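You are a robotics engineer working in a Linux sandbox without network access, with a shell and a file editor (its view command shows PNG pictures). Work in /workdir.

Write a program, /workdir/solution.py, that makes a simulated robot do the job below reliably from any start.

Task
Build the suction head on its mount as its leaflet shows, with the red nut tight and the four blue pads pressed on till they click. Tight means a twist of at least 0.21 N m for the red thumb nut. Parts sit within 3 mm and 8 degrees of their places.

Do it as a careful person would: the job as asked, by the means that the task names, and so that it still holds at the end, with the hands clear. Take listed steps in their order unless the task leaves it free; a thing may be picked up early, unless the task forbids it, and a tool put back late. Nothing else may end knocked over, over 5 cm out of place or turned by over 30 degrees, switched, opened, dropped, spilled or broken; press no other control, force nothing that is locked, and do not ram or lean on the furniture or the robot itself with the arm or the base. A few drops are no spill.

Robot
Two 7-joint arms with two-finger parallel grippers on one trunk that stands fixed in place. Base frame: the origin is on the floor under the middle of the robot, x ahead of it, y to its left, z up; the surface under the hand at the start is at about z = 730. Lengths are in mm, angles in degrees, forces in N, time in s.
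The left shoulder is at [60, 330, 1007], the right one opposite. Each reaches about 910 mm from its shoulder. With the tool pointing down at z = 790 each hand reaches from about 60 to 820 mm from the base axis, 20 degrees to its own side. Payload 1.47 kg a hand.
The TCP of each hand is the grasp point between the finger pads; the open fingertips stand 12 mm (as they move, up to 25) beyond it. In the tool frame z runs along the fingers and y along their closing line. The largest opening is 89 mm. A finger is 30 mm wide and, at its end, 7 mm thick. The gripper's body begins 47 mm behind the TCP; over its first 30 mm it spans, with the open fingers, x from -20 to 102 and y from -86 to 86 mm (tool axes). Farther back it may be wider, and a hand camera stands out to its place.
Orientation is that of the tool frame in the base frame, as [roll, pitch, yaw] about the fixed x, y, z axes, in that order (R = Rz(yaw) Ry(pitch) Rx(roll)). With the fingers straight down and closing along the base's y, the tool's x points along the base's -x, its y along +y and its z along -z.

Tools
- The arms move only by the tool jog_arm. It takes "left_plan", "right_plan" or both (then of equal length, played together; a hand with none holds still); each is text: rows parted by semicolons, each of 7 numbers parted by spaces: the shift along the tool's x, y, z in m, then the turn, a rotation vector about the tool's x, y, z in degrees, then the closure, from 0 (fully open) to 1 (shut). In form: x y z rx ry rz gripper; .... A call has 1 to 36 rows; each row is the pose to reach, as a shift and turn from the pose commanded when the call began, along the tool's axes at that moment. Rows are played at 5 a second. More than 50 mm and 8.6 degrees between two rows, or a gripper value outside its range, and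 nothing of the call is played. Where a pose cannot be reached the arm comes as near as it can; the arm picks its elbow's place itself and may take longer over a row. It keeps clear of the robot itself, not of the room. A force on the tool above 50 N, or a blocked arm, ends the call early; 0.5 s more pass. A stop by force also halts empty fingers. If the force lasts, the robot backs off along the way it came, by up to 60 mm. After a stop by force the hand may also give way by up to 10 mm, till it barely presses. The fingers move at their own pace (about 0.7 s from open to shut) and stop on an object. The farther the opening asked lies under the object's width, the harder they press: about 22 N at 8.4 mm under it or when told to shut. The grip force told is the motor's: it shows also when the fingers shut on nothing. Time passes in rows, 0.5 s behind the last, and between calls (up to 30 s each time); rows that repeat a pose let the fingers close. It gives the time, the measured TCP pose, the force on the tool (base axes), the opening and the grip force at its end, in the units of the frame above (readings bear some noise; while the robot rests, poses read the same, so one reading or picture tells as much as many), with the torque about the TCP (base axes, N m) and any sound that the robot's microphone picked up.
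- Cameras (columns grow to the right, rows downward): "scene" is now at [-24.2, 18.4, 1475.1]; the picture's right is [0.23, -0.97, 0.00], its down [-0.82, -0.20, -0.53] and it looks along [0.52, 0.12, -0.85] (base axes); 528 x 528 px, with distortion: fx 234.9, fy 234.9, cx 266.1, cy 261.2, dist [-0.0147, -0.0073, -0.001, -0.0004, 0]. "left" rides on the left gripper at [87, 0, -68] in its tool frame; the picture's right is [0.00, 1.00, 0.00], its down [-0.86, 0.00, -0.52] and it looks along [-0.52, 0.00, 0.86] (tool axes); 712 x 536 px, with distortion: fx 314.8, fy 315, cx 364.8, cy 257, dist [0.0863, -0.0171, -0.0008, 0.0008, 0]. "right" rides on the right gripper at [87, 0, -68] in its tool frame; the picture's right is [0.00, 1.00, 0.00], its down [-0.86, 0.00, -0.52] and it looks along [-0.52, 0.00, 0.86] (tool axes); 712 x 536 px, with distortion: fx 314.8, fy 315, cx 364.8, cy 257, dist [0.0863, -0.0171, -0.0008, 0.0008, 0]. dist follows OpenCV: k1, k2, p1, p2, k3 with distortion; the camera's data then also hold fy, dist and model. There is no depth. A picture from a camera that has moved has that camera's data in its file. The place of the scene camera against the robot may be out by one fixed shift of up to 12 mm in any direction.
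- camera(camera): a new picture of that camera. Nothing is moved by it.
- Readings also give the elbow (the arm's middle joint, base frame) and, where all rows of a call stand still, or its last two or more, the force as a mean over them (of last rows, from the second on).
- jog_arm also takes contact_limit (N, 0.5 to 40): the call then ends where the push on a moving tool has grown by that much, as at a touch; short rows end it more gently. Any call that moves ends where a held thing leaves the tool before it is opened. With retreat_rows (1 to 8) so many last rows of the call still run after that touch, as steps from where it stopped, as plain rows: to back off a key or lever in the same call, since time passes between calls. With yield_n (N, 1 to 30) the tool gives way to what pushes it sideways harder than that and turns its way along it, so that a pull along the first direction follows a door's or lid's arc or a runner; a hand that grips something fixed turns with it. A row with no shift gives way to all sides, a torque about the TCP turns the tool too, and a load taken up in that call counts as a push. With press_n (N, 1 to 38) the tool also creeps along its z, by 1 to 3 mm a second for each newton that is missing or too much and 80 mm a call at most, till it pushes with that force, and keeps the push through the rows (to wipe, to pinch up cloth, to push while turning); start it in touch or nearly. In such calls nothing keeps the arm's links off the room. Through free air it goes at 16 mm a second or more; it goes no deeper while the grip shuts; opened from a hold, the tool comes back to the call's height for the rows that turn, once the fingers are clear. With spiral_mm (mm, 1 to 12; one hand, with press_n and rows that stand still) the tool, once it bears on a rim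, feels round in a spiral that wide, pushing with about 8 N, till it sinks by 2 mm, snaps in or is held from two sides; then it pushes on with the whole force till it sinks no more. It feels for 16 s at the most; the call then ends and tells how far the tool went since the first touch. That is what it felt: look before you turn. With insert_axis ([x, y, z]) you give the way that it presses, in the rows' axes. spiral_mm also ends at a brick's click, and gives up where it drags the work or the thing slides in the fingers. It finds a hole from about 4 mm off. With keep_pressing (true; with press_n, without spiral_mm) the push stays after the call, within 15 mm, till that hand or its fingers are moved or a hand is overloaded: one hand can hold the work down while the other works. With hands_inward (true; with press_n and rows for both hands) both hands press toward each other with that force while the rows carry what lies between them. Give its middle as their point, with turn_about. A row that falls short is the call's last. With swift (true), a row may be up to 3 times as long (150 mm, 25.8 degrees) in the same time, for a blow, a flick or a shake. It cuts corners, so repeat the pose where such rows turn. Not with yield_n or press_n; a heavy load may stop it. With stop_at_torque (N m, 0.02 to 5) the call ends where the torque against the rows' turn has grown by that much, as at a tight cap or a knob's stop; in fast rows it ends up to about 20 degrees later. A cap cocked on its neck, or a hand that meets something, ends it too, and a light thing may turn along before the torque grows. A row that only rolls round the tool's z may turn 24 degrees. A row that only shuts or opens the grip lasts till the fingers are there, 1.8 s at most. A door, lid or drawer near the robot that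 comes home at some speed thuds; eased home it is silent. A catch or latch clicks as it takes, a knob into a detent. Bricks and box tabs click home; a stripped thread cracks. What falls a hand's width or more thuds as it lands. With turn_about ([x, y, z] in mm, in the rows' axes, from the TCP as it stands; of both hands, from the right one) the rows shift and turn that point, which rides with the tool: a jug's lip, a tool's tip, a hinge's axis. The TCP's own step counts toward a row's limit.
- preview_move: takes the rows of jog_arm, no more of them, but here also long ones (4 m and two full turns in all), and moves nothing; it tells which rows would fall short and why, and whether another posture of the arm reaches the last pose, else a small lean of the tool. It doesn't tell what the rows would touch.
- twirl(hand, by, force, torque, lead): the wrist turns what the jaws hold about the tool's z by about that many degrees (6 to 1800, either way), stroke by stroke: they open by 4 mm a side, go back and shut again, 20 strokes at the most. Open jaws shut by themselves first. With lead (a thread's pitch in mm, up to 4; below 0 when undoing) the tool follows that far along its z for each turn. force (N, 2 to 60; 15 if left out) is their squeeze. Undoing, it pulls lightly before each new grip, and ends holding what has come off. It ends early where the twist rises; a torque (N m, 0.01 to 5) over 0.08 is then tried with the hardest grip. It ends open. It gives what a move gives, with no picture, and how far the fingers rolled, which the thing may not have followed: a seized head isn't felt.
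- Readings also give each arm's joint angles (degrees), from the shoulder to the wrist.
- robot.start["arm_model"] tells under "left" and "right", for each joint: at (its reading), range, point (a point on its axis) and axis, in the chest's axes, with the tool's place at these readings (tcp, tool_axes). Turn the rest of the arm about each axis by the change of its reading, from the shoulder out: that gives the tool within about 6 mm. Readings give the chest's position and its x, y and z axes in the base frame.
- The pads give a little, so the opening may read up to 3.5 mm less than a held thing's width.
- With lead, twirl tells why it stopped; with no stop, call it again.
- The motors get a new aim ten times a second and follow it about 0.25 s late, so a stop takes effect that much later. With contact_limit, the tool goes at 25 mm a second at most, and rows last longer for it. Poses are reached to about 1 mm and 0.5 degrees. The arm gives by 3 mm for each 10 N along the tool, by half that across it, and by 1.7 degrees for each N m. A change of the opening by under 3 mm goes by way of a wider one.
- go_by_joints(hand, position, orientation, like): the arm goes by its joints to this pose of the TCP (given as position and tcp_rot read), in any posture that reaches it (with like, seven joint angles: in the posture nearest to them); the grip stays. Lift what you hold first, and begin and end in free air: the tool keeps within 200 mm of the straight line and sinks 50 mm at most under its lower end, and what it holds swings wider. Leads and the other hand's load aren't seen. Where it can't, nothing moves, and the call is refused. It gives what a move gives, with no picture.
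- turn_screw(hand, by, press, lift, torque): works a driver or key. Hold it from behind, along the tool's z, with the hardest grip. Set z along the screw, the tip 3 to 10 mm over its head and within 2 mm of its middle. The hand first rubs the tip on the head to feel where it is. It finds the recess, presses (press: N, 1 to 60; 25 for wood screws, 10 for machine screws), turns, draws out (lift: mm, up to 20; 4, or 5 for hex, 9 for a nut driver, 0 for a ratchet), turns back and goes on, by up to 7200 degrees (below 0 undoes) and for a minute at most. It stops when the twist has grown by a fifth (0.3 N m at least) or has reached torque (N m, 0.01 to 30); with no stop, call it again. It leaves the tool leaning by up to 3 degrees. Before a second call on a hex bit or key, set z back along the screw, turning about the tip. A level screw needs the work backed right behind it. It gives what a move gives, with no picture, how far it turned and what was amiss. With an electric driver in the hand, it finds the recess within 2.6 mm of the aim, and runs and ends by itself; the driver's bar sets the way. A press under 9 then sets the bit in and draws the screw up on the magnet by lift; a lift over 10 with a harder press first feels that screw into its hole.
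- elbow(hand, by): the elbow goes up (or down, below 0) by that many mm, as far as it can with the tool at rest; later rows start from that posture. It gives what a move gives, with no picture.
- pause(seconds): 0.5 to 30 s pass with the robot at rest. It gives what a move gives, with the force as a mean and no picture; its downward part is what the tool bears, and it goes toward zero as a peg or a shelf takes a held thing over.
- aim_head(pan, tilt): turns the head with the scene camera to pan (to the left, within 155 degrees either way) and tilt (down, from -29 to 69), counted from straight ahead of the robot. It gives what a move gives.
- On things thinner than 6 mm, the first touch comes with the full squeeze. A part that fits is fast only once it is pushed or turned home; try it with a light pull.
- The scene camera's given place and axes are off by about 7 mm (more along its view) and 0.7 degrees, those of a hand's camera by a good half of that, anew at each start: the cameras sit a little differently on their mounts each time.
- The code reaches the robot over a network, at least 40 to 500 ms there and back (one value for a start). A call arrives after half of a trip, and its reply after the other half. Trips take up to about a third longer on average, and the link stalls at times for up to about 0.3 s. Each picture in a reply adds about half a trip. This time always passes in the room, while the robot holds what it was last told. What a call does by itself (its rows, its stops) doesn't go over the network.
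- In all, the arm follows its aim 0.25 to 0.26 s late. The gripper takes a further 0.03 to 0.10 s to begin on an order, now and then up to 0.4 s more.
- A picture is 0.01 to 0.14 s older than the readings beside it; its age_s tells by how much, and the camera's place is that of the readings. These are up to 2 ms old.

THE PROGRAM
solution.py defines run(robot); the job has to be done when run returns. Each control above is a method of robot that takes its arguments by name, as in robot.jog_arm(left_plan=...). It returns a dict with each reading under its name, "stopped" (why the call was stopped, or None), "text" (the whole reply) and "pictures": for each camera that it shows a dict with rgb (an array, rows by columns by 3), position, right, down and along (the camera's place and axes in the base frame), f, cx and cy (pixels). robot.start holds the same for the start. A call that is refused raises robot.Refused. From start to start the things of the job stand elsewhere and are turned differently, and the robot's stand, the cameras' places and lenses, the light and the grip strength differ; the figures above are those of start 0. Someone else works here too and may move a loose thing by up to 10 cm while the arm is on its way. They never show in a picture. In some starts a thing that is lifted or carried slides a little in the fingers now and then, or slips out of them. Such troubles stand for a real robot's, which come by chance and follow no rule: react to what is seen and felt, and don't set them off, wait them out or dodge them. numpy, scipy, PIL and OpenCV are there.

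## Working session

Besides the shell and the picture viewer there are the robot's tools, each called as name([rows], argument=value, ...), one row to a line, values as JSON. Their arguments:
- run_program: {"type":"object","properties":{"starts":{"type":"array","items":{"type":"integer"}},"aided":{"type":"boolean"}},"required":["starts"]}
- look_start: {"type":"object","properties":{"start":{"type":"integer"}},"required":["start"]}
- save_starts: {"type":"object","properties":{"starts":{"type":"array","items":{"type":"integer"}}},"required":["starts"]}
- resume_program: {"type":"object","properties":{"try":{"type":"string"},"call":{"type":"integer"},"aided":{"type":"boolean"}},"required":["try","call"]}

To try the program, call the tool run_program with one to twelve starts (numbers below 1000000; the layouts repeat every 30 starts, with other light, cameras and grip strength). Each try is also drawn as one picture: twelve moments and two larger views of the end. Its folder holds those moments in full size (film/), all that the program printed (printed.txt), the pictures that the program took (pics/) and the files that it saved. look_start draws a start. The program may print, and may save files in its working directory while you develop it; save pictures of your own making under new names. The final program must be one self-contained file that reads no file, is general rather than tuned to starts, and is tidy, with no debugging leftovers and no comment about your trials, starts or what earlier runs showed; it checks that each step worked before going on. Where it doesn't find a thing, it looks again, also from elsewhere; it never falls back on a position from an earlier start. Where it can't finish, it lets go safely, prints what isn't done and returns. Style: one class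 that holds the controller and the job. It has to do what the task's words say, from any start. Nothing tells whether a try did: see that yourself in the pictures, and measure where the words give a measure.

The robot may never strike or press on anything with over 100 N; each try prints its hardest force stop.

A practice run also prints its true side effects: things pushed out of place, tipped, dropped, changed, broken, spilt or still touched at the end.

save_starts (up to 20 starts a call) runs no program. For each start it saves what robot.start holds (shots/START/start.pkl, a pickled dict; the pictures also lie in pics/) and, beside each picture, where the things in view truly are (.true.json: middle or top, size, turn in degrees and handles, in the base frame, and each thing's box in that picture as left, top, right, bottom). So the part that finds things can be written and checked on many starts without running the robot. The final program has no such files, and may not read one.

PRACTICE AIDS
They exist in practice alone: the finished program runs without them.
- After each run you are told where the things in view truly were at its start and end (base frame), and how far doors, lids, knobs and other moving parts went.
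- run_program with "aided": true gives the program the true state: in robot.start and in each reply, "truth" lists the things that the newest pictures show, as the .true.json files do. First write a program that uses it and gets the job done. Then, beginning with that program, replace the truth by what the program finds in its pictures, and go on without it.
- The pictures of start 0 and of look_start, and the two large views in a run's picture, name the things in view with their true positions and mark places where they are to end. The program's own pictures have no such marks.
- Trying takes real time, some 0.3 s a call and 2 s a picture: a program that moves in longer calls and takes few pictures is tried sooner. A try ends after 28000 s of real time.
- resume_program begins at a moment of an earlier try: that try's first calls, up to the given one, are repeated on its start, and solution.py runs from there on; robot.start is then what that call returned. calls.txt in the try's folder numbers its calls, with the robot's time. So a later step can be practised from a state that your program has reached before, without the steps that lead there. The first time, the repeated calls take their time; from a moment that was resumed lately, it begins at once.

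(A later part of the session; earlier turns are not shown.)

run_program(starts=[302,312,313,314,315,316,317,318,319,320,321,322], aided=true)

```text
start 302: the program ran to its end; ended at 769 s after 324 calls; force stops 0; side effects: none; picture: runs/028_start302/film.png
truly, at the start (base frame, mm): black coupling middle [487.0, 228.0, 773.0], turned -19.0 degrees; orange seal middle [371.0, 315.0, 748.0], turned -87.0 degrees; orange seal middle [375.0, 225.0, 748.0], turned -87.0 degrees; white filter middle [563.0, 309.0, 745.0], turned -90.0 degrees; green filter sleeve middle [478.0, 322.0, 745.0], turned 107.0 degrees; silver cross middle [497.0, -124.0, 741.0], turned 20.0 degrees; red thumb nut middle [565.0, 3.0, 737.0], turned -5.0 degrees; blue suction pad middle [612.0, 145.0, 743.0], turned 34.0 degrees; blue suction pad middle [404.0, 112.0, 743.0], turned 55.0 degrees; blue suction pad middle [291.0, -35.0, 743.0], turned 63.0 degrees; blue suction pad middle [592.0, 87.0, 743.0], turned -30.0 degrees; black holder ring middle [488.0, 447.0, 740.0], turned 90.0 degrees; black holder ring middle [570.0, 447.0, 740.0], turned 90.0 degrees; pad board middle [360.0, -57.0, 737.0], turned -90.0 degrees; black thumb nut middle [410.0, 452.0, 737.0], turned 90.0 degrees; seal board middle [373.0, 270.0, 741.0], turned -87.0 degrees
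truly, at the end (base frame, mm): black coupling middle [495.0, 78.0, 785.0], turned 1.0 degrees; orange seal middle [495.0, 79.0, 799.0], turned -21.0 degrees; orange seal middle [495.0, 78.0, 764.0], turned -27.0 degrees; green filter sleeve middle [495.0, 79.0, 782.0], turned 77.0 degrees; silver cross middle [495.0, 79.0, 813.0], turned 0.0 degrees; red thumb nut middle [495.0, 78.0, 821.0], turned -57.0 degrees; blue suction pad middle [549.0, 79.0, 827.0], turned -11.0 degrees; blue suction pad middle [495.0, 133.0, 827.0], turned 41.0 degrees; blue suction pad middle [495.0, 25.0, 827.0], turned 63.0 degrees; blue suction pad middle [441.0, 78.0, 827.0], turned -105.0 degrees; dock sign middle [335.0, 490.0, 757.0], turned -90.0 degrees; black thumb nut middle [410.0, 527.0, 737.0], turned 90.0 degrees; black thumb nut middle [410.0, 452.0, 737.0], turned 90.0 degrees; black grip middle [345.0, -447.0, 743.0], turned 90.0 degrees; sign foot middle [335.0, 490.0, 739.0], turned -90.0 degrees; black holder ring middle [488.0, 527.0, 740.0], turned 90.0 degrees
## t601 step8 Setback: the pad slipped out of the fingers
## t768 step11 The suction head is built.

start 312: the program ran to its end; ended at 1147 s after 522 calls; force stops 0; side effects: none; picture: runs/028_start312/film.png
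truly, at the start (base frame, mm): black coupling middle [554.0, 140.0, 773.0], turned 92.0 degrees; orange seal middle [383.0, 204.0, 748.0], turned -87.0 degrees; orange seal middle [387.0, 114.0, 748.0], turned -87.0 degrees; white filter middle [468.0, 168.0, 745.0], turned 58.0 degrees; green filter sleeve middle [364.0, 25.0, 745.0], turned -80.0 degrees; silver cross middle [574.0, -297.0, 741.0], turned 83.0 degrees; red thumb nut middle [543.0, 9.0, 737.0], turned 44.0 degrees; blue suction pad middle [302.0, -281.0, 743.0], turned 93.0 degrees; blue suction pad middle [510.0, -158.0, 743.0], turned -111.0 degrees; blue suction pad middle [587.0, -139.0, 743.0], turned -25.0 degrees; blue suction pad middle [441.0, -175.0, 743.0], turned -94.0 degrees; pad board middle [360.0, -157.0, 737.0], turned -90.0 degrees; seal board middle [385.0, 159.0, 741.0], turned -87.0 degrees; slide table middle [540.0, -447.0, 748.0], turned -93.0 degrees; white scale bar middle [430.0, -442.0, 737.0], turned -88.0 degrees; yellow limit sensor middle [350.0, -400.0, 743.0], turned -84.0 degrees
truly, at the end (base frame, mm): black coupling middle [495.0, -22.0, 785.0], turned 91.0 degrees; orange seal middle [495.0, -22.0, 799.0], turned -103.0 degrees; orange seal middle [495.0, -21.0, 764.0], turned -101.0 degrees; green filter sleeve middle [495.0, -22.0, 782.0], turned -51.0 degrees; silver cross middle [494.0, -21.0, 813.0], turned 90.0 degrees; red thumb nut middle [495.0, -22.0, 821.0], turned -23.0 degrees; blue suction pad middle [455.0, -181.0, 743.0], turned 90.0 degrees; blue suction pad middle [494.0, 33.0, 827.0], turned -110.0 degrees; blue suction pad middle [440.0, -21.0, 827.0], turned -54.0 degrees; blue suction pad middle [494.0, -75.0, 827.0], turned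 25.0 degrees; black holder ring middle [488.0, 347.0, 740.0], turned 90.0 degrees; black holder ring middle [570.0, 347.0, 740.0], turned 90.0 degrees; black holder ring middle [488.0, 427.0, 740.0], turned 90.0 degrees; black thumb nut middle [410.0, 352.0, 737.0], turned 90.0 degrees; black holder ring middle [570.0, 427.0, 740.0], turned 90.0 degrees; black thumb nut middle [410.0, 427.0, 737.0], turned 90.0 degrees
## t636 step9 Setback: the pad slipped out of the fingers
## t686 step9 Setback: the pad slipped out of the fingers
## t794 step9 Setback: the pad slipped out of the fingers
## t952 step10 Setback: the right arm fell short of its goal
## t1006 step10 Setback: the right arm fell short of its goal
## t1039 step10 Setback: the left arm fell short of its goal
## t1056 step10 Setback: the left arm fell short of its goal
## t1072 step10 Setback: the left arm fell short of its goal
## t1090 step10 Setback: the left arm fell short of its goal
## t1106 step10 Setback: the left arm fell short of its goal
## t1124 step10 Setback: the left arm fell short of its goal
## t1143 step10 Setback: the left arm fell short of its goal
## t1144 step10 Setback: the left arm fell short of its goal
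## t1146 step10 Setback: the left arm fell short of its goal
## t1147 step10 Setback: the left arm fell short of its goal
## t1147 step10 Not done: pad

start 313: the program ran to its end; ended at 766 s after 317 calls; force stops 0; side effects: none; picture: runs/028_start313/film.png
truly, at the start (base frame, mm): black coupling middle [680.0, 128.0, 773.0], turned 163.0 degrees; orange seal middle [514.0, 223.0, 748.0], turned -114.0 degrees; orange seal middle [477.0, 141.0, 748.0], turned -114.0 degrees; white filter middle [528.0, -21.0, 745.0], turned -101.0 degrees; green filter sleeve middle [678.0, 240.0, 745.0], turned -171.0 degrees; silver cross middle [575.0, -224.0, 741.0], turned 5.0 degrees; red thumb nut middle [604.0, 181.0, 737.0], turned 138.0 degrees; blue suction pad middle [633.0, -97.0, 743.0], turned 94.0 degrees; blue suction pad middle [726.0, -105.0, 743.0], turned -159.0 degrees; blue suction pad middle [688.0, -21.0, 743.0], turned 58.0 degrees; blue suction pad middle [493.0, 46.0, 743.0], turned 155.0 degrees; seal board middle [495.0, 182.0, 741.0], turned -114.0 degrees; pad board middle [460.0, -107.0, 737.0], turned -90.0 degrees; dock sign middle [435.0, 440.0, 757.0], turned -90.0 degrees; black thumb nut middle [510.0, 402.0, 737.0], turned 90.0 degrees; black holder ring middle [588.0, 397.0, 740.0], turned 90.0 degrees
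truly, at the end (base frame, mm): black coupling middle [595.0, 28.0, 785.0], turned 180.0 degrees; orange seal middle [595.0, 28.0, 764.0], turned -39.0 degrees; green filter sleeve middle [595.0, 27.0, 782.0], turned 173.0 degrees; silver cross middle [596.0, 29.0, 813.0], turned -1.0 degrees; red thumb nut middle [595.0, 28.0, 821.0], turned 81.0 degrees; blue suction pad middle [542.0, 30.0, 827.0], turned 136.0 degrees; blue suction pad middle [650.0, 27.0, 827.0], turned -158.0 degrees; blue suction pad middle [594.0, -25.0, 827.0], turned 71.0 degrees; blue suction pad middle [597.0, 83.0, 827.0], turned 139.0 degrees; dock sign middle [435.0, 440.0, 757.0], turned -90.0 degrees; black grip middle [445.0, -497.0, 743.0], turned 90.0 degrees; blue limit sensor middle [450.0, -424.0, 743.0], turned -96.0 degrees; sign foot middle [435.0, 440.0, 739.0], turned -90.0 degrees; black thumb nut middle [510.0, 477.0, 737.0], turned 90.0 degrees; black thumb nut middle [510.0, 402.0, 737.0], turned 90.0 degrees; yellow limit sensor middle [450.0, -350.0, 743.0], turned -84.0 degrees
## t766 step11 The suction head is built.

start 314: the program ran to its end; ended at 732 s after 289 calls; force stops 0; side effects: none; picture: runs/028_start314/film.png
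truly, at the start (base frame, mm): black coupling middle [674.0, 224.0, 773.0], turned -73.0 degrees; orange seal middle [471.0, 370.0, 748.0], turned -91.0 degrees; orange seal middle [470.0, 280.0, 748.0], turned -91.0 degrees; white filter middle [709.0, 340.0, 745.0], turned -91.0 degrees; green filter sleeve middle [429.0, 162.0, 745.0], turned 173.0 degrees; silver cross middle [596.0, -48.0, 741.0], turned 147.0 degrees; red thumb nut middle [373.0, 75.0, 737.0], turned 116.0 degrees; blue suction pad middle [380.0, 277.0, 743.0], turned 167.0 degrees; blue suction pad middle [575.0, 257.0, 743.0], turned 26.0 degrees; blue suction pad middle [410.0, -75.0, 743.0], turned -139.0 degrees; blue suction pad middle [378.0, -4.0, 743.0], turned 88.0 degrees; pad board middle [460.0, -7.0, 737.0], turned -90.0 degrees; yellow limit sensor middle [450.0, -250.0, 743.0], turned -84.0 degrees; seal board middle [470.0, 325.0, 741.0], turned -91.0 degrees; dock sign middle [435.0, 540.0, 757.0], turned -90.0 degrees; white scale bar middle [530.0, -292.0, 737.0], turned -88.0 degrees
truly, at the end (base frame, mm): black coupling middle [595.0, 128.0, 785.0], turned -88.0 degrees; orange seal middle [596.0, 128.0, 799.0], turned 166.0 degrees; orange seal middle [595.0, 128.0, 764.0], turned -14.0 degrees; green filter sleeve middle [594.0, 129.0, 782.0], turned 174.0 degrees; silver cross middle [595.0, 129.0, 813.0], turned -179.0 degrees; red thumb nut middle [595.0, 128.0, 821.0], turned 92.0 degrees; blue suction pad middle [596.0, 75.0, 827.0], turned 122.0 degrees; blue suction pad middle [594.0, 183.0, 827.0], turned -11.0 degrees; blue suction pad middle [649.0, 130.0, 827.0], turned -150.0 degrees; blue suction pad middle [541.0, 128.0, 827.0], turned 75.0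 degrees; dock sign middle [435.0, 540.0, 757.0], turned -90.0 degrees; sign foot middle [435.0, 540.0, 739.0], turned -90.0 degrees; slide rail middle [417.0, -564.0, 737.0], turned -91.0 degrees; black grip middle [445.0, -397.0, 743.0], turned 90.0 degrees; black thumb nut middle [510.0, 502.0, 737.0], turned 90.0 degrees; slide rail middle [473.0, -576.0, 737.0], turned -89.0 degrees
## t593 step8 Setback: the pad slipped out of the fingers
## t732 step11 The suction head is built.

start 315: the program ran to its end; ended at 652 s after 276 calls; force stops 0; side effects: none; picture: runs/028_start315/film.png
truly, at the start (base frame, mm): black coupling middle [690.0, -137.0, 773.0], turned -93.0 degrees; orange seal middle [459.0, 124.0, 748.0], turned -85.0 degrees; orange seal middle [467.0, 34.0, 748.0], turned -85.0 degrees; white filter middle [664.0, -49.0, 745.0], turned -81.0 degrees; green filter sleeve middle [387.0, -47.0, 745.0], turned -89.0 degrees; silver cross middle [636.0, -304.0, 741.0], turned 171.0 degrees; red thumb nut middle [678.0, 108.0, 737.0], turned -121.0 degrees; blue suction pad middle [395.0, -239.0, 743.0], turned 143.0 degrees; blue suction pad middle [551.0, 98.0, 743.0], turned 19.0 degrees; blue suction pad middle [365.0, 58.0, 743.0], turned 5.0 degrees; blue suction pad middle [512.0, -226.0, 743.0], turned -50.0 degrees; pad board middle [460.0, -207.0, 737.0], turned -90.0 degrees; seal board middle [463.0, 79.0, 741.0], turned -85.0 degrees; yellow limit sensor middle [450.0, -450.0, 743.0], turned -84.0 degrees; white scale bar middle [530.0, -492.0, 737.0], turned -88.0 degrees; dock sign middle [435.0, 340.0, 757.0], turned -90.0 degrees
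truly, at the end (base frame, mm): black coupling middle [595.0, -72.0, 785.0], turned -89.0 degrees; orange seal middle [595.0, -71.0, 764.0], turned -100.0 degrees; green filter sleeve middle [594.0, -71.0, 782.0], turned -103.0 degrees; silver cross middle [594.0, -72.0, 813.0], turned 180.0 degrees; red thumb nut middle [595.0, -72.0, 821.0], turned 161.0 degrees; blue suction pad middle [594.0, -126.0, 827.0], turned -172.0 degrees; blue suction pad middle [595.0, -18.0, 827.0], turned -11.0 degrees; blue suction pad middle [648.0, -72.0, 827.0], turned -25.0 degrees; blue suction pad middle [540.0, -72.0, 827.0], turned -20.0 degrees; blue limit sensor middle [450.0, -524.0, 743.0], turned -96.0 degrees; yellow limit sensor middle [450.0, -450.0, 743.0], turned -84.0 degrees; black grip middle [445.0, -597.0, 743.0], turned 90.0 degrees; dock beam middle [460.0, 602.0, 747.0], turned -90.0 degrees; dock sign middle [435.0, 340.0, 757.0], turned -90.0 degrees; beam rest middle [460.0, 602.0, 736.0], turned -90.0 degrees; white scale bar middle [530.0, -492.0, 737.0], turned -88.0 degrees
## t652 step11 The suction head is built.

start 316: the program ran to its end; ended at 630 s after 265 calls; force stops 0; side effects: none; picture: runs/028_start316/film.png
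truly, at the start (base frame, mm): black coupling middle [589.0, 186.0, 773.0], turned 109.0 degrees; orange seal middle [500.0, 288.0, 748.0], turned -90.0 degrees; orange seal middle [500.0, 198.0, 748.0], turned -90.0 degrees; white filter middle [447.0, 119.0, 745.0], turned -18.0 degrees; green filter sleeve middle [421.0, 303.0, 745.0], turned 69.0 degrees; silver cross middle [663.0, -40.0, 741.0], turned 158.0 degrees; red thumb nut middle [713.0, 270.0, 737.0], turned 66.0 degrees; blue suction pad middle [435.0, -13.0, 743.0], turned 124.0 degrees; blue suction pad middle [662.0, -189.0, 743.0], turned 120.0 degrees; blue suction pad middle [514.0, -207.0, 743.0], turned -51.0 degrees; blue suction pad middle [517.0, 119.0, 743.0], turned 137.0 degrees; pad board middle [510.0, -57.0, 737.0], turned -90.0 degrees; seal board middle [500.0, 243.0, 741.0], turned -90.0 degrees; dock sign middle [485.0, 490.0, 757.0], turned -90.0 degrees; yellow limit sensor middle [500.0, -300.0, 743.0], turned -84.0 degrees; sign foot middle [485.0, 490.0, 739.0], turned -90.0 degrees
truly, at the end (base frame, mm): black coupling middle [645.0, 78.0, 785.0], turned 90.0 degrees; orange seal middle [645.0, 78.0, 764.0], turned -94.0 degrees; green filter sleeve middle [645.0, 78.0, 782.0], turned 38.0 degrees; silver cross middle [645.0, 77.0, 813.0], turned 179.0 degrees; red thumb nut middle [645.0, 78.0, 821.0], turned -3.0 degrees; blue suction pad middle [591.0, 78.0, 827.0], turned 139.0 degrees; blue suction pad middle [645.0, 23.0, 827.0], turned 164.0 degrees; blue suction pad middle [699.0, 77.0, 827.0], turned -22.0 degrees; blue suction pad middle [646.0, 131.0, 827.0], turned 77.0 degrees; dock sign middle [485.0, 490.0, 757.0], turned -90.0 degrees; sign foot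 middle [485.0, 490.0, 739.0], turned -90.0 degrees; black grip middle [495.0, -447.0, 743.0], turned 90.0 degrees; slide rail middle [467.0, -614.0, 737.0], turned -91.0 degrees; blue limit sensor middle [500.0, -374.0, 743.0], turned -96.0 degrees; black thumb nut middle [560.0, 527.0, 737.0], turned 90.0 degrees; black thumb nut middle [560.0, 452.0, 737.0], turned 90.0 degrees
## t630 step11 The suction head is built.

start 317: the program ran to its end; ended at 751 s after 300 calls; force stops 0; side effects: none; picture: runs/028_start317/film.png
truly, at the start (base frame, mm): black coupling middle [622.0, 126.0, 773.0], turned -147.0 degrees; orange seal middle [304.0, 190.0, 748.0], turned -93.0 degrees; orange seal middle [300.0, 100.0, 748.0], turned -93.0 degrees; white filter middle [486.0, 92.0, 745.0], turned -77.0 degrees; green filter sleeve middle [600.0, -43.0, 745.0], turned -174.0 degrees; silver cross middle [543.0, -159.0, 741.0], turned -87.0 degrees; red thumb nut middle [526.0, 199.0, 737.0], turned 38.0 degrees; blue suction pad middle [399.0, 17.0, 743.0], turned -144.0 degrees; blue suction pad middle [291.0, -143.0, 743.0], turned 52.0 degrees; blue suction pad middle [301.0, 20.0, 743.0], turned -172.0 degrees; blue suction pad middle [303.0, -307.0, 743.0], turned 42.0 degrees; seal board middle [302.0, 145.0, 741.0], turned -93.0 degrees; pad board middle [360.0, -157.0, 737.0], turned -90.0 degrees; black holder ring middle [488.0, 347.0, 740.0], turned 90.0 degrees; black thumb nut middle [410.0, 352.0, 737.0], turned 90.0 degrees; yellow limit sensor middle [350.0, -400.0, 743.0], turned -84.0 degrees
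truly, at the end (base frame, mm): black coupling middle [495.0, -22.0, 785.0], turned -89.0 degrees; orange seal middle [496.0, -22.0, 799.0], turned -152.0 degrees; orange seal middle [496.0, -22.0, 764.0], turned -25.0 degrees; green filter sleeve middle [494.0, -23.0, 782.0], turned -173.0 degrees; silver cross middle [496.0, -21.0, 813.0], turned -90.0 degrees; red thumb nut middle [495.0, -22.0, 821.0], turned -41.0 degrees; blue suction pad middle [496.0, 33.0, 827.0], turned 170.0 degrees; blue suction pad middle [496.0, -75.0, 827.0], turned 9.0 degrees; blue suction pad middle [442.0, -22.0, 827.0], turned -158.0 degrees; blue suction pad middle [550.0, -21.0, 827.0], turned 71.0 degrees; blue limit sensor middle [350.0, -474.0, 743.0], turned -96.0 degrees; black grip middle [345.0, -547.0, 743.0], turned 90.0 degrees; black thumb nut middle [410.0, 427.0, 737.0], turned 90.0 degrees; white scale bar middle [430.0, -442.0, 737.0], turned -88.0 degrees; dock sign middle [335.0, 390.0, 757.0], turned -90.0 degrees; yellow limit sensor middle [350.0, -400.0, 743.0], turned -84.0 degrees
## t750 step11 The suction head is built.

start 318: the program ran to its end; ended at 829 s after 325 calls; force stops 0; side effects: none; picture: runs/028_start318/film.png
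truly, at the start (base frame, mm): black coupling middle [583.0, 91.0, 773.0], turned -111.0 degrees; orange seal middle [326.0, 123.0, 748.0], turned -90.0 degrees; orange seal middle [325.0, 33.0, 748.0], turned -90.0 degrees; white filter middle [339.0, 224.0, 745.0], turned -180.0 degrees; green filter sleeve middle [426.0, 72.0, 745.0], turned 81.0 degrees; silver cross middle [485.0, -335.0, 741.0], turned -177.0 degrees; red thumb nut middle [429.0, 4.0, 737.0], turned -104.0 degrees; blue suction pad middle [435.0, -160.0, 743.0], turned -61.0 degrees; blue suction pad middle [582.0, -206.0, 743.0], turned 120.0 degrees; blue suction pad middle [288.0, -134.0, 743.0], turned -54.0 degrees; blue suction pad middle [327.0, -63.0, 743.0], turned 145.0 degrees; pad board middle [360.0, -207.0, 737.0], turned -90.0 degrees; seal board middle [325.0, 78.0, 741.0], turned -90.0 degrees; yellow limit sensor middle [350.0, -450.0, 743.0], turned -84.0 degrees; black thumb nut middle [410.0, 302.0, 737.0], turned 90.0 degrees; dock sign middle [335.0, 340.0, 757.0], turned -90.0 degrees
truly, at the end (base frame, mm): black coupling middle [495.0, -72.0, 785.0], turned -91.0 degrees; orange seal middle [496.0, -71.0, 799.0], turned -90.0 degrees; orange seal middle [496.0, -72.0, 764.0], turned -92.0 degrees; green filter sleeve middle [495.0, -72.0, 782.0], turned 81.0 degrees; silver cross middle [495.0, -71.0, 813.0], turned -91.0 degrees; red thumb nut middle [495.0, -72.0, 821.0], turned 136.0 degrees; blue suction pad middle [496.0, -17.0, 827.0], turned -2.0 degrees; blue suction pad middle [441.0, -71.0, 827.0], turned 134.0 degrees; blue suction pad middle [549.0, -72.0, 827.0], turned -70.0 degrees; blue suction pad middle [494.0, -125.0, 827.0], turned 105.0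 degrees; blue limit sensor middle [350.0, -524.0, 743.0], turned -96.0 degrees; yellow limit sensor middle [350.0, -450.0, 743.0], turned -84.0 degrees; white scale bar middle [430.0, -492.0, 737.0], turned -88.0 degrees; dock beam middle [360.0, 602.0, 747.0], turned -90.0 degrees; black grip middle [345.0, -597.0, 743.0], turned 90.0 degrees; black thumb nut middle [410.0, 377.0, 737.0], turned 90.0 degrees
## t390 step6 Setback: the fingers did not close on the nut
## t444 step6 Setback: the nut slipped out of the fingers
## t829 step11 The suction head is built.

start 319: the program ran to its end; ended at 897 s after 386 calls; force stops 0; side effects: none; picture: runs/028_start319/film.png
truly, at the start (base frame, mm): black coupling middle [533.0, 36.0, 773.0], turned -66.0 degrees; orange seal middle [386.0, 149.0, 748.0], turned -82.0 degrees; orange seal middle [399.0, 60.0, 748.0], turned -82.0 degrees; white filter middle [656.0, 114.0, 745.0], turned -69.0 degrees; green filter sleeve middle [511.0, 142.0, 745.0], turned 175.0 degrees; silver cross middle [561.0, -257.0, 741.0], turned 51.0 degrees; red thumb nut middle [292.0, 122.0, 737.0], turned -55.0 degrees; blue suction pad middle [630.0, -61.0, 743.0], turned 28.0 degrees; blue suction pad middle [363.0, -88.0, 743.0], turned -97.0 degrees; blue suction pad middle [485.0, -68.0, 743.0], turned -107.0 degrees; blue suction pad middle [346.0, -196.0, 743.0], turned 45.0 degrees; seal board middle [392.0, 104.0, 741.0], turned -82.0 degrees; dock sign middle [385.0, 340.0, 757.0], turned -90.0 degrees; black thumb nut middle [460.0, 302.0, 737.0], turned 90.0 degrees; pad board middle [418.0, -266.0, 737.0], turned -90.0 degrees; black holder ring middle [538.0, 297.0, 740.0], turned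 90.0 degrees
truly, at the end (base frame, mm): black coupling middle [545.0, -72.0, 785.0], turned -91.0 degrees; orange seal middle [545.0, -72.0, 799.0], turned -38.0 degrees; orange seal middle [546.0, -72.0, 764.0], turned -99.0 degrees; green filter sleeve middle [545.0, -72.0, 782.0], turned 158.0 degrees; silver cross middle [545.0, -71.0, 813.0], turned 89.0 degrees; red thumb nut middle [545.0, -72.0, 821.0], turned -145.0 degrees; blue suction pad middle [491.0, -70.0, 827.0], turned 12.0 degrees; blue suction pad middle [544.0, -125.0, 827.0], turned -112.0 degrees; blue suction pad middle [546.0, -17.0, 827.0], turned -107.0 degrees; blue suction pad middle [599.0, -72.0, 827.0], turned 128.0 degrees; blue limit sensor middle [400.0, -524.0, 743.0], turned -96.0 degrees; yellow limit sensor middle [400.0, -450.0, 743.0], turned -84.0 degrees; dock beam middle [410.0, 602.0, 747.0], turned -90.0 degrees; white scale bar middle [480.0, -492.0, 737.0], turned -88.0 degrees; black grip middle [395.0, -597.0, 743.0], turned 90.0 degrees; beam rest middle [410.0, 602.0, 736.0], turned -90.0 degrees
## t188 step2 Setback: the fingers did not close on the filter
## t897 step11 The suction head is built.

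start 320: the program ran to its end; ended at 768 s after 324 calls; force stops 0; side effects: none; picture: runs/028_start320/film.png
truly, at the start (base frame, mm): black coupling middle [330.0, 52.0, 773.0], turned -173.0 degrees; orange seal middle [356.0, 231.0, 748.0], turned -81.0 degrees; orange seal middle [370.0, 142.0, 748.0], turned -81.0 degrees; white filter middle [564.0, 159.0, 745.0], turned -133.0 degrees; green filter sleeve middle [462.0, 269.0, 745.0], turned -76.0 degrees; silver cross middle [491.0, -232.0, 741.0], turned 90.0 degrees; red thumb nut middle [266.0, 235.0, 737.0], turned -127.0 degrees; blue suction pad middle [282.0, -288.0, 743.0], turned 45.0 degrees; blue suction pad middle [562.0, 5.0, 743.0], turned 51.0 degrees; blue suction pad middle [282.0, -23.0, 743.0], turned -98.0 degrees; blue suction pad middle [480.0, 131.0, 743.0], turned -134.0 degrees; black holder ring middle [488.0, 397.0, 740.0], turned 90.0 degrees; pad board middle [360.0, -107.0, 737.0], turned -90.0 degrees; black thumb nut middle [410.0, 402.0, 737.0], turned 90.0 degrees; dock sign middle [335.0, 440.0, 757.0], turned -90.0 degrees; black holder ring middle [570.0, 397.0, 740.0], turned 90.0 degrees
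truly, at the end (base frame, mm): black coupling middle [495.0, 28.0, 785.0], turned -179.0 degrees; orange seal middle [495.0, 28.0, 799.0], turned -36.0 degrees; orange seal middle [495.0, 28.0, 764.0], turned -80.0 degrees; green filter sleeve middle [494.0, 28.0, 782.0], turned -106.0 degrees; silver cross middle [494.0, 28.0, 813.0], turned 90.0 degrees; red thumb nut middle [495.0, 28.0, 821.0], turned 145.0 degrees; blue suction pad middle [548.0, 28.0, 827.0], turned 81.0 degrees; blue suction pad middle [440.0, 27.0, 827.0], turned 47.0 degrees; blue suction pad middle [495.0, -26.0, 827.0], turned -82.0 degrees; blue suction pad middle [494.0, 82.0, 827.0], turned -178.0 degrees; dock sign middle [335.0, 440.0, 757.0], turned -90.0 degrees; black grip middle [345.0, -497.0, 743.0], turned 90.0 degrees; black thumb nut middle [410.0, 477.0, 737.0], turned 90.0 degrees; blue limit sensor middle [350.0, -424.0, 743.0], turned -96.0 degrees; black holder ring middle [488.0, 477.0, 740.0], turned 90.0 degrees; black thumb nut middle [410.0, 402.0, 737.0], turned 90.0 degrees
## t386 step6 Setback: the fingers did not close on the nut
## t768 step11 The suction head is built.

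start 321: the program ran to its end; ended at 781 s after 344 calls; force stops 0; side effects: none; picture: runs/028_start321/film.png
truly, at the start (base frame, mm): black coupling middle [650.0, 75.0, 773.0], turned -101.0 degrees; orange seal middle [373.0, 205.0, 748.0], turned -89.0 degrees; orange seal middle [374.0, 115.0, 748.0], turned -89.0 degrees; white filter middle [569.0, 238.0, 745.0], turned -172.0 degrees; green filter sleeve middle [507.0, 62.0, 745.0], turned -153.0 degrees; silver cross middle [567.0, -233.0, 741.0], turned -78.0 degrees; red thumb nut middle [488.0, -73.0, 737.0], turned -141.0 degrees; blue suction pad middle [331.0, 45.0, 743.0], turned -92.0 degrees; blue suction pad middle [630.0, -68.0, 743.0], turned -163.0 degrees; blue suction pad middle [334.0, -229.0, 743.0], turned -62.0 degrees; blue suction pad middle [349.0, -119.0, 743.0], turned 15.0 degrees; pad board middle [410.0, -157.0, 737.0], turned -90.0 degrees; seal board middle [373.0, 160.0, 741.0], turned -89.0 degrees; black thumb nut middle [460.0, 352.0, 737.0], turned 90.0 degrees; dock sign middle [385.0, 390.0, 757.0], turned -90.0 degrees; black holder ring middle [538.0, 347.0, 740.0], turned 90.0 degrees
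truly, at the end (base frame, mm): black coupling middle [545.0, -22.0, 785.0], turned -90.0 degrees; orange seal middle [545.0, -22.0, 799.0], turned -109.0 degrees; orange seal middle [545.0, -22.0, 764.0], turned -90.0 degrees; green filter sleeve middle [545.0, -22.0, 782.0], turned -153.0 degrees; silver cross middle [545.0, -22.0, 813.0], turned 0.0 degrees; red thumb nut middle [545.0, -22.0, 821.0], turned -108.0 degrees; blue suction pad middle [491.0, -22.0, 827.0], turned -106.0 degrees; blue suction pad middle [545.0, 32.0, 827.0], turned -57.0 degrees; blue suction pad middle [546.0, -76.0, 827.0], turned -16.0 degrees; blue suction pad middle [599.0, -22.0, 827.0], turned 132.0 degrees; blue limit sensor middle [400.0, -474.0, 743.0], turned -96.0 degrees; dock sign middle [385.0, 390.0, 757.0], turned -90.0 degrees; black grip middle [395.0, -547.0, 743.0], turned 90.0 degrees; black thumb nut middle [460.0, 427.0, 737.0], turned 90.0 degrees; yellow limit sensor middle [400.0, -400.0, 743.0], turned -84.0 degrees; white scale bar middle [480.0, -442.0, 737.0], turned -88.0 degrees
## t579 step8 Setback: the fingers did not close on the pad
## t706 step10 Setback: the left arm fell short of its goal
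## t781 step11 The suction head is built.

start 322: the program ran to its end; ended at 870 s after 352 calls; force stops 0; side effects: none; picture: runs/028_start322/film.png
truly, at the start (base frame, mm): black coupling middle [572.0, 70.0, 773.0], turned 68.0 degrees; orange seal middle [447.0, 256.0, 748.0], turned -84.0 degrees; orange seal middle [456.0, 166.0, 748.0], turned -84.0 degrees; white filter middle [291.0, 243.0, 745.0], turned 61.0 degrees; green filter sleeve middle [418.0, 59.0, 745.0], turned 62.0 degrees; silver cross middle [529.0, -235.0, 741.0], turned -87.0 degrees; red thumb nut middle [341.0, 51.0, 737.0], turned 5.0 degrees; blue suction pad middle [273.0, 102.0, 743.0], turned -104.0 degrees; blue suction pad middle [576.0, -10.0, 743.0], turned 96.0 degrees; blue suction pad middle [629.0, -92.0, 743.0], turned -72.0 degrees; blue suction pad middle [434.0, -85.0, 743.0], turned 148.0 degrees; pad board middle [360.0, -107.0, 737.0], turned -90.0 degrees; yellow limit sensor middle [350.0, -350.0, 743.0], turned -84.0 degrees; white scale bar middle [430.0, -392.0, 737.0], turned -88.0 degrees; seal board middle [451.0, 211.0, 741.0], turned -84.0 degrees; slide table middle [540.0, -397.0, 748.0], turned -93.0 degrees
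truly, at the end (base frame, mm): black coupling middle [495.0, 28.0, 785.0], turned 89.0 degrees; orange seal middle [495.0, 27.0, 799.0], turned -25.0 degrees; orange seal middle [496.0, 28.0, 764.0], turned -25.0 degrees; green filter sleeve middle [494.0, 28.0, 782.0], turned 91.0 degrees; silver cross middle [495.0, 28.0, 813.0], turned -91.0 degrees; red thumb nut middle [495.0, 28.0, 821.0], turned -64.0 degrees; blue suction pad middle [549.0, 27.0, 827.0], turned -136.0 degrees; blue suction pad middle [496.0, 82.0, 827.0], turned 80.0 degrees; blue suction pad middle [494.0, -26.0, 827.0], turned 77.0 degrees; blue suction pad middle [441.0, 29.0, 827.0], turned -153.0 degrees; dock sign middle [335.0, 440.0, 757.0], turned -90.0 degrees; black thumb nut middle [410.0, 477.0, 737.0], turned 90.0 degrees; black grip middle [345.0, -497.0, 743.0], turned 90.0 degrees; black holder ring middle [488.0, 477.0, 740.0], turned 90.0 degrees; blue limit sensor middle [350.0, -424.0, 743.0], turned -96.0 degrees; black thumb nut middle [410.0, 402.0, 737.0], turned 90.0 degrees
## t342 step6 Setback: the fingers did not close on the nut
## t698 step9 Setback: the pad slipped out of the fingers
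## t870 step11 The suction head is built.
```

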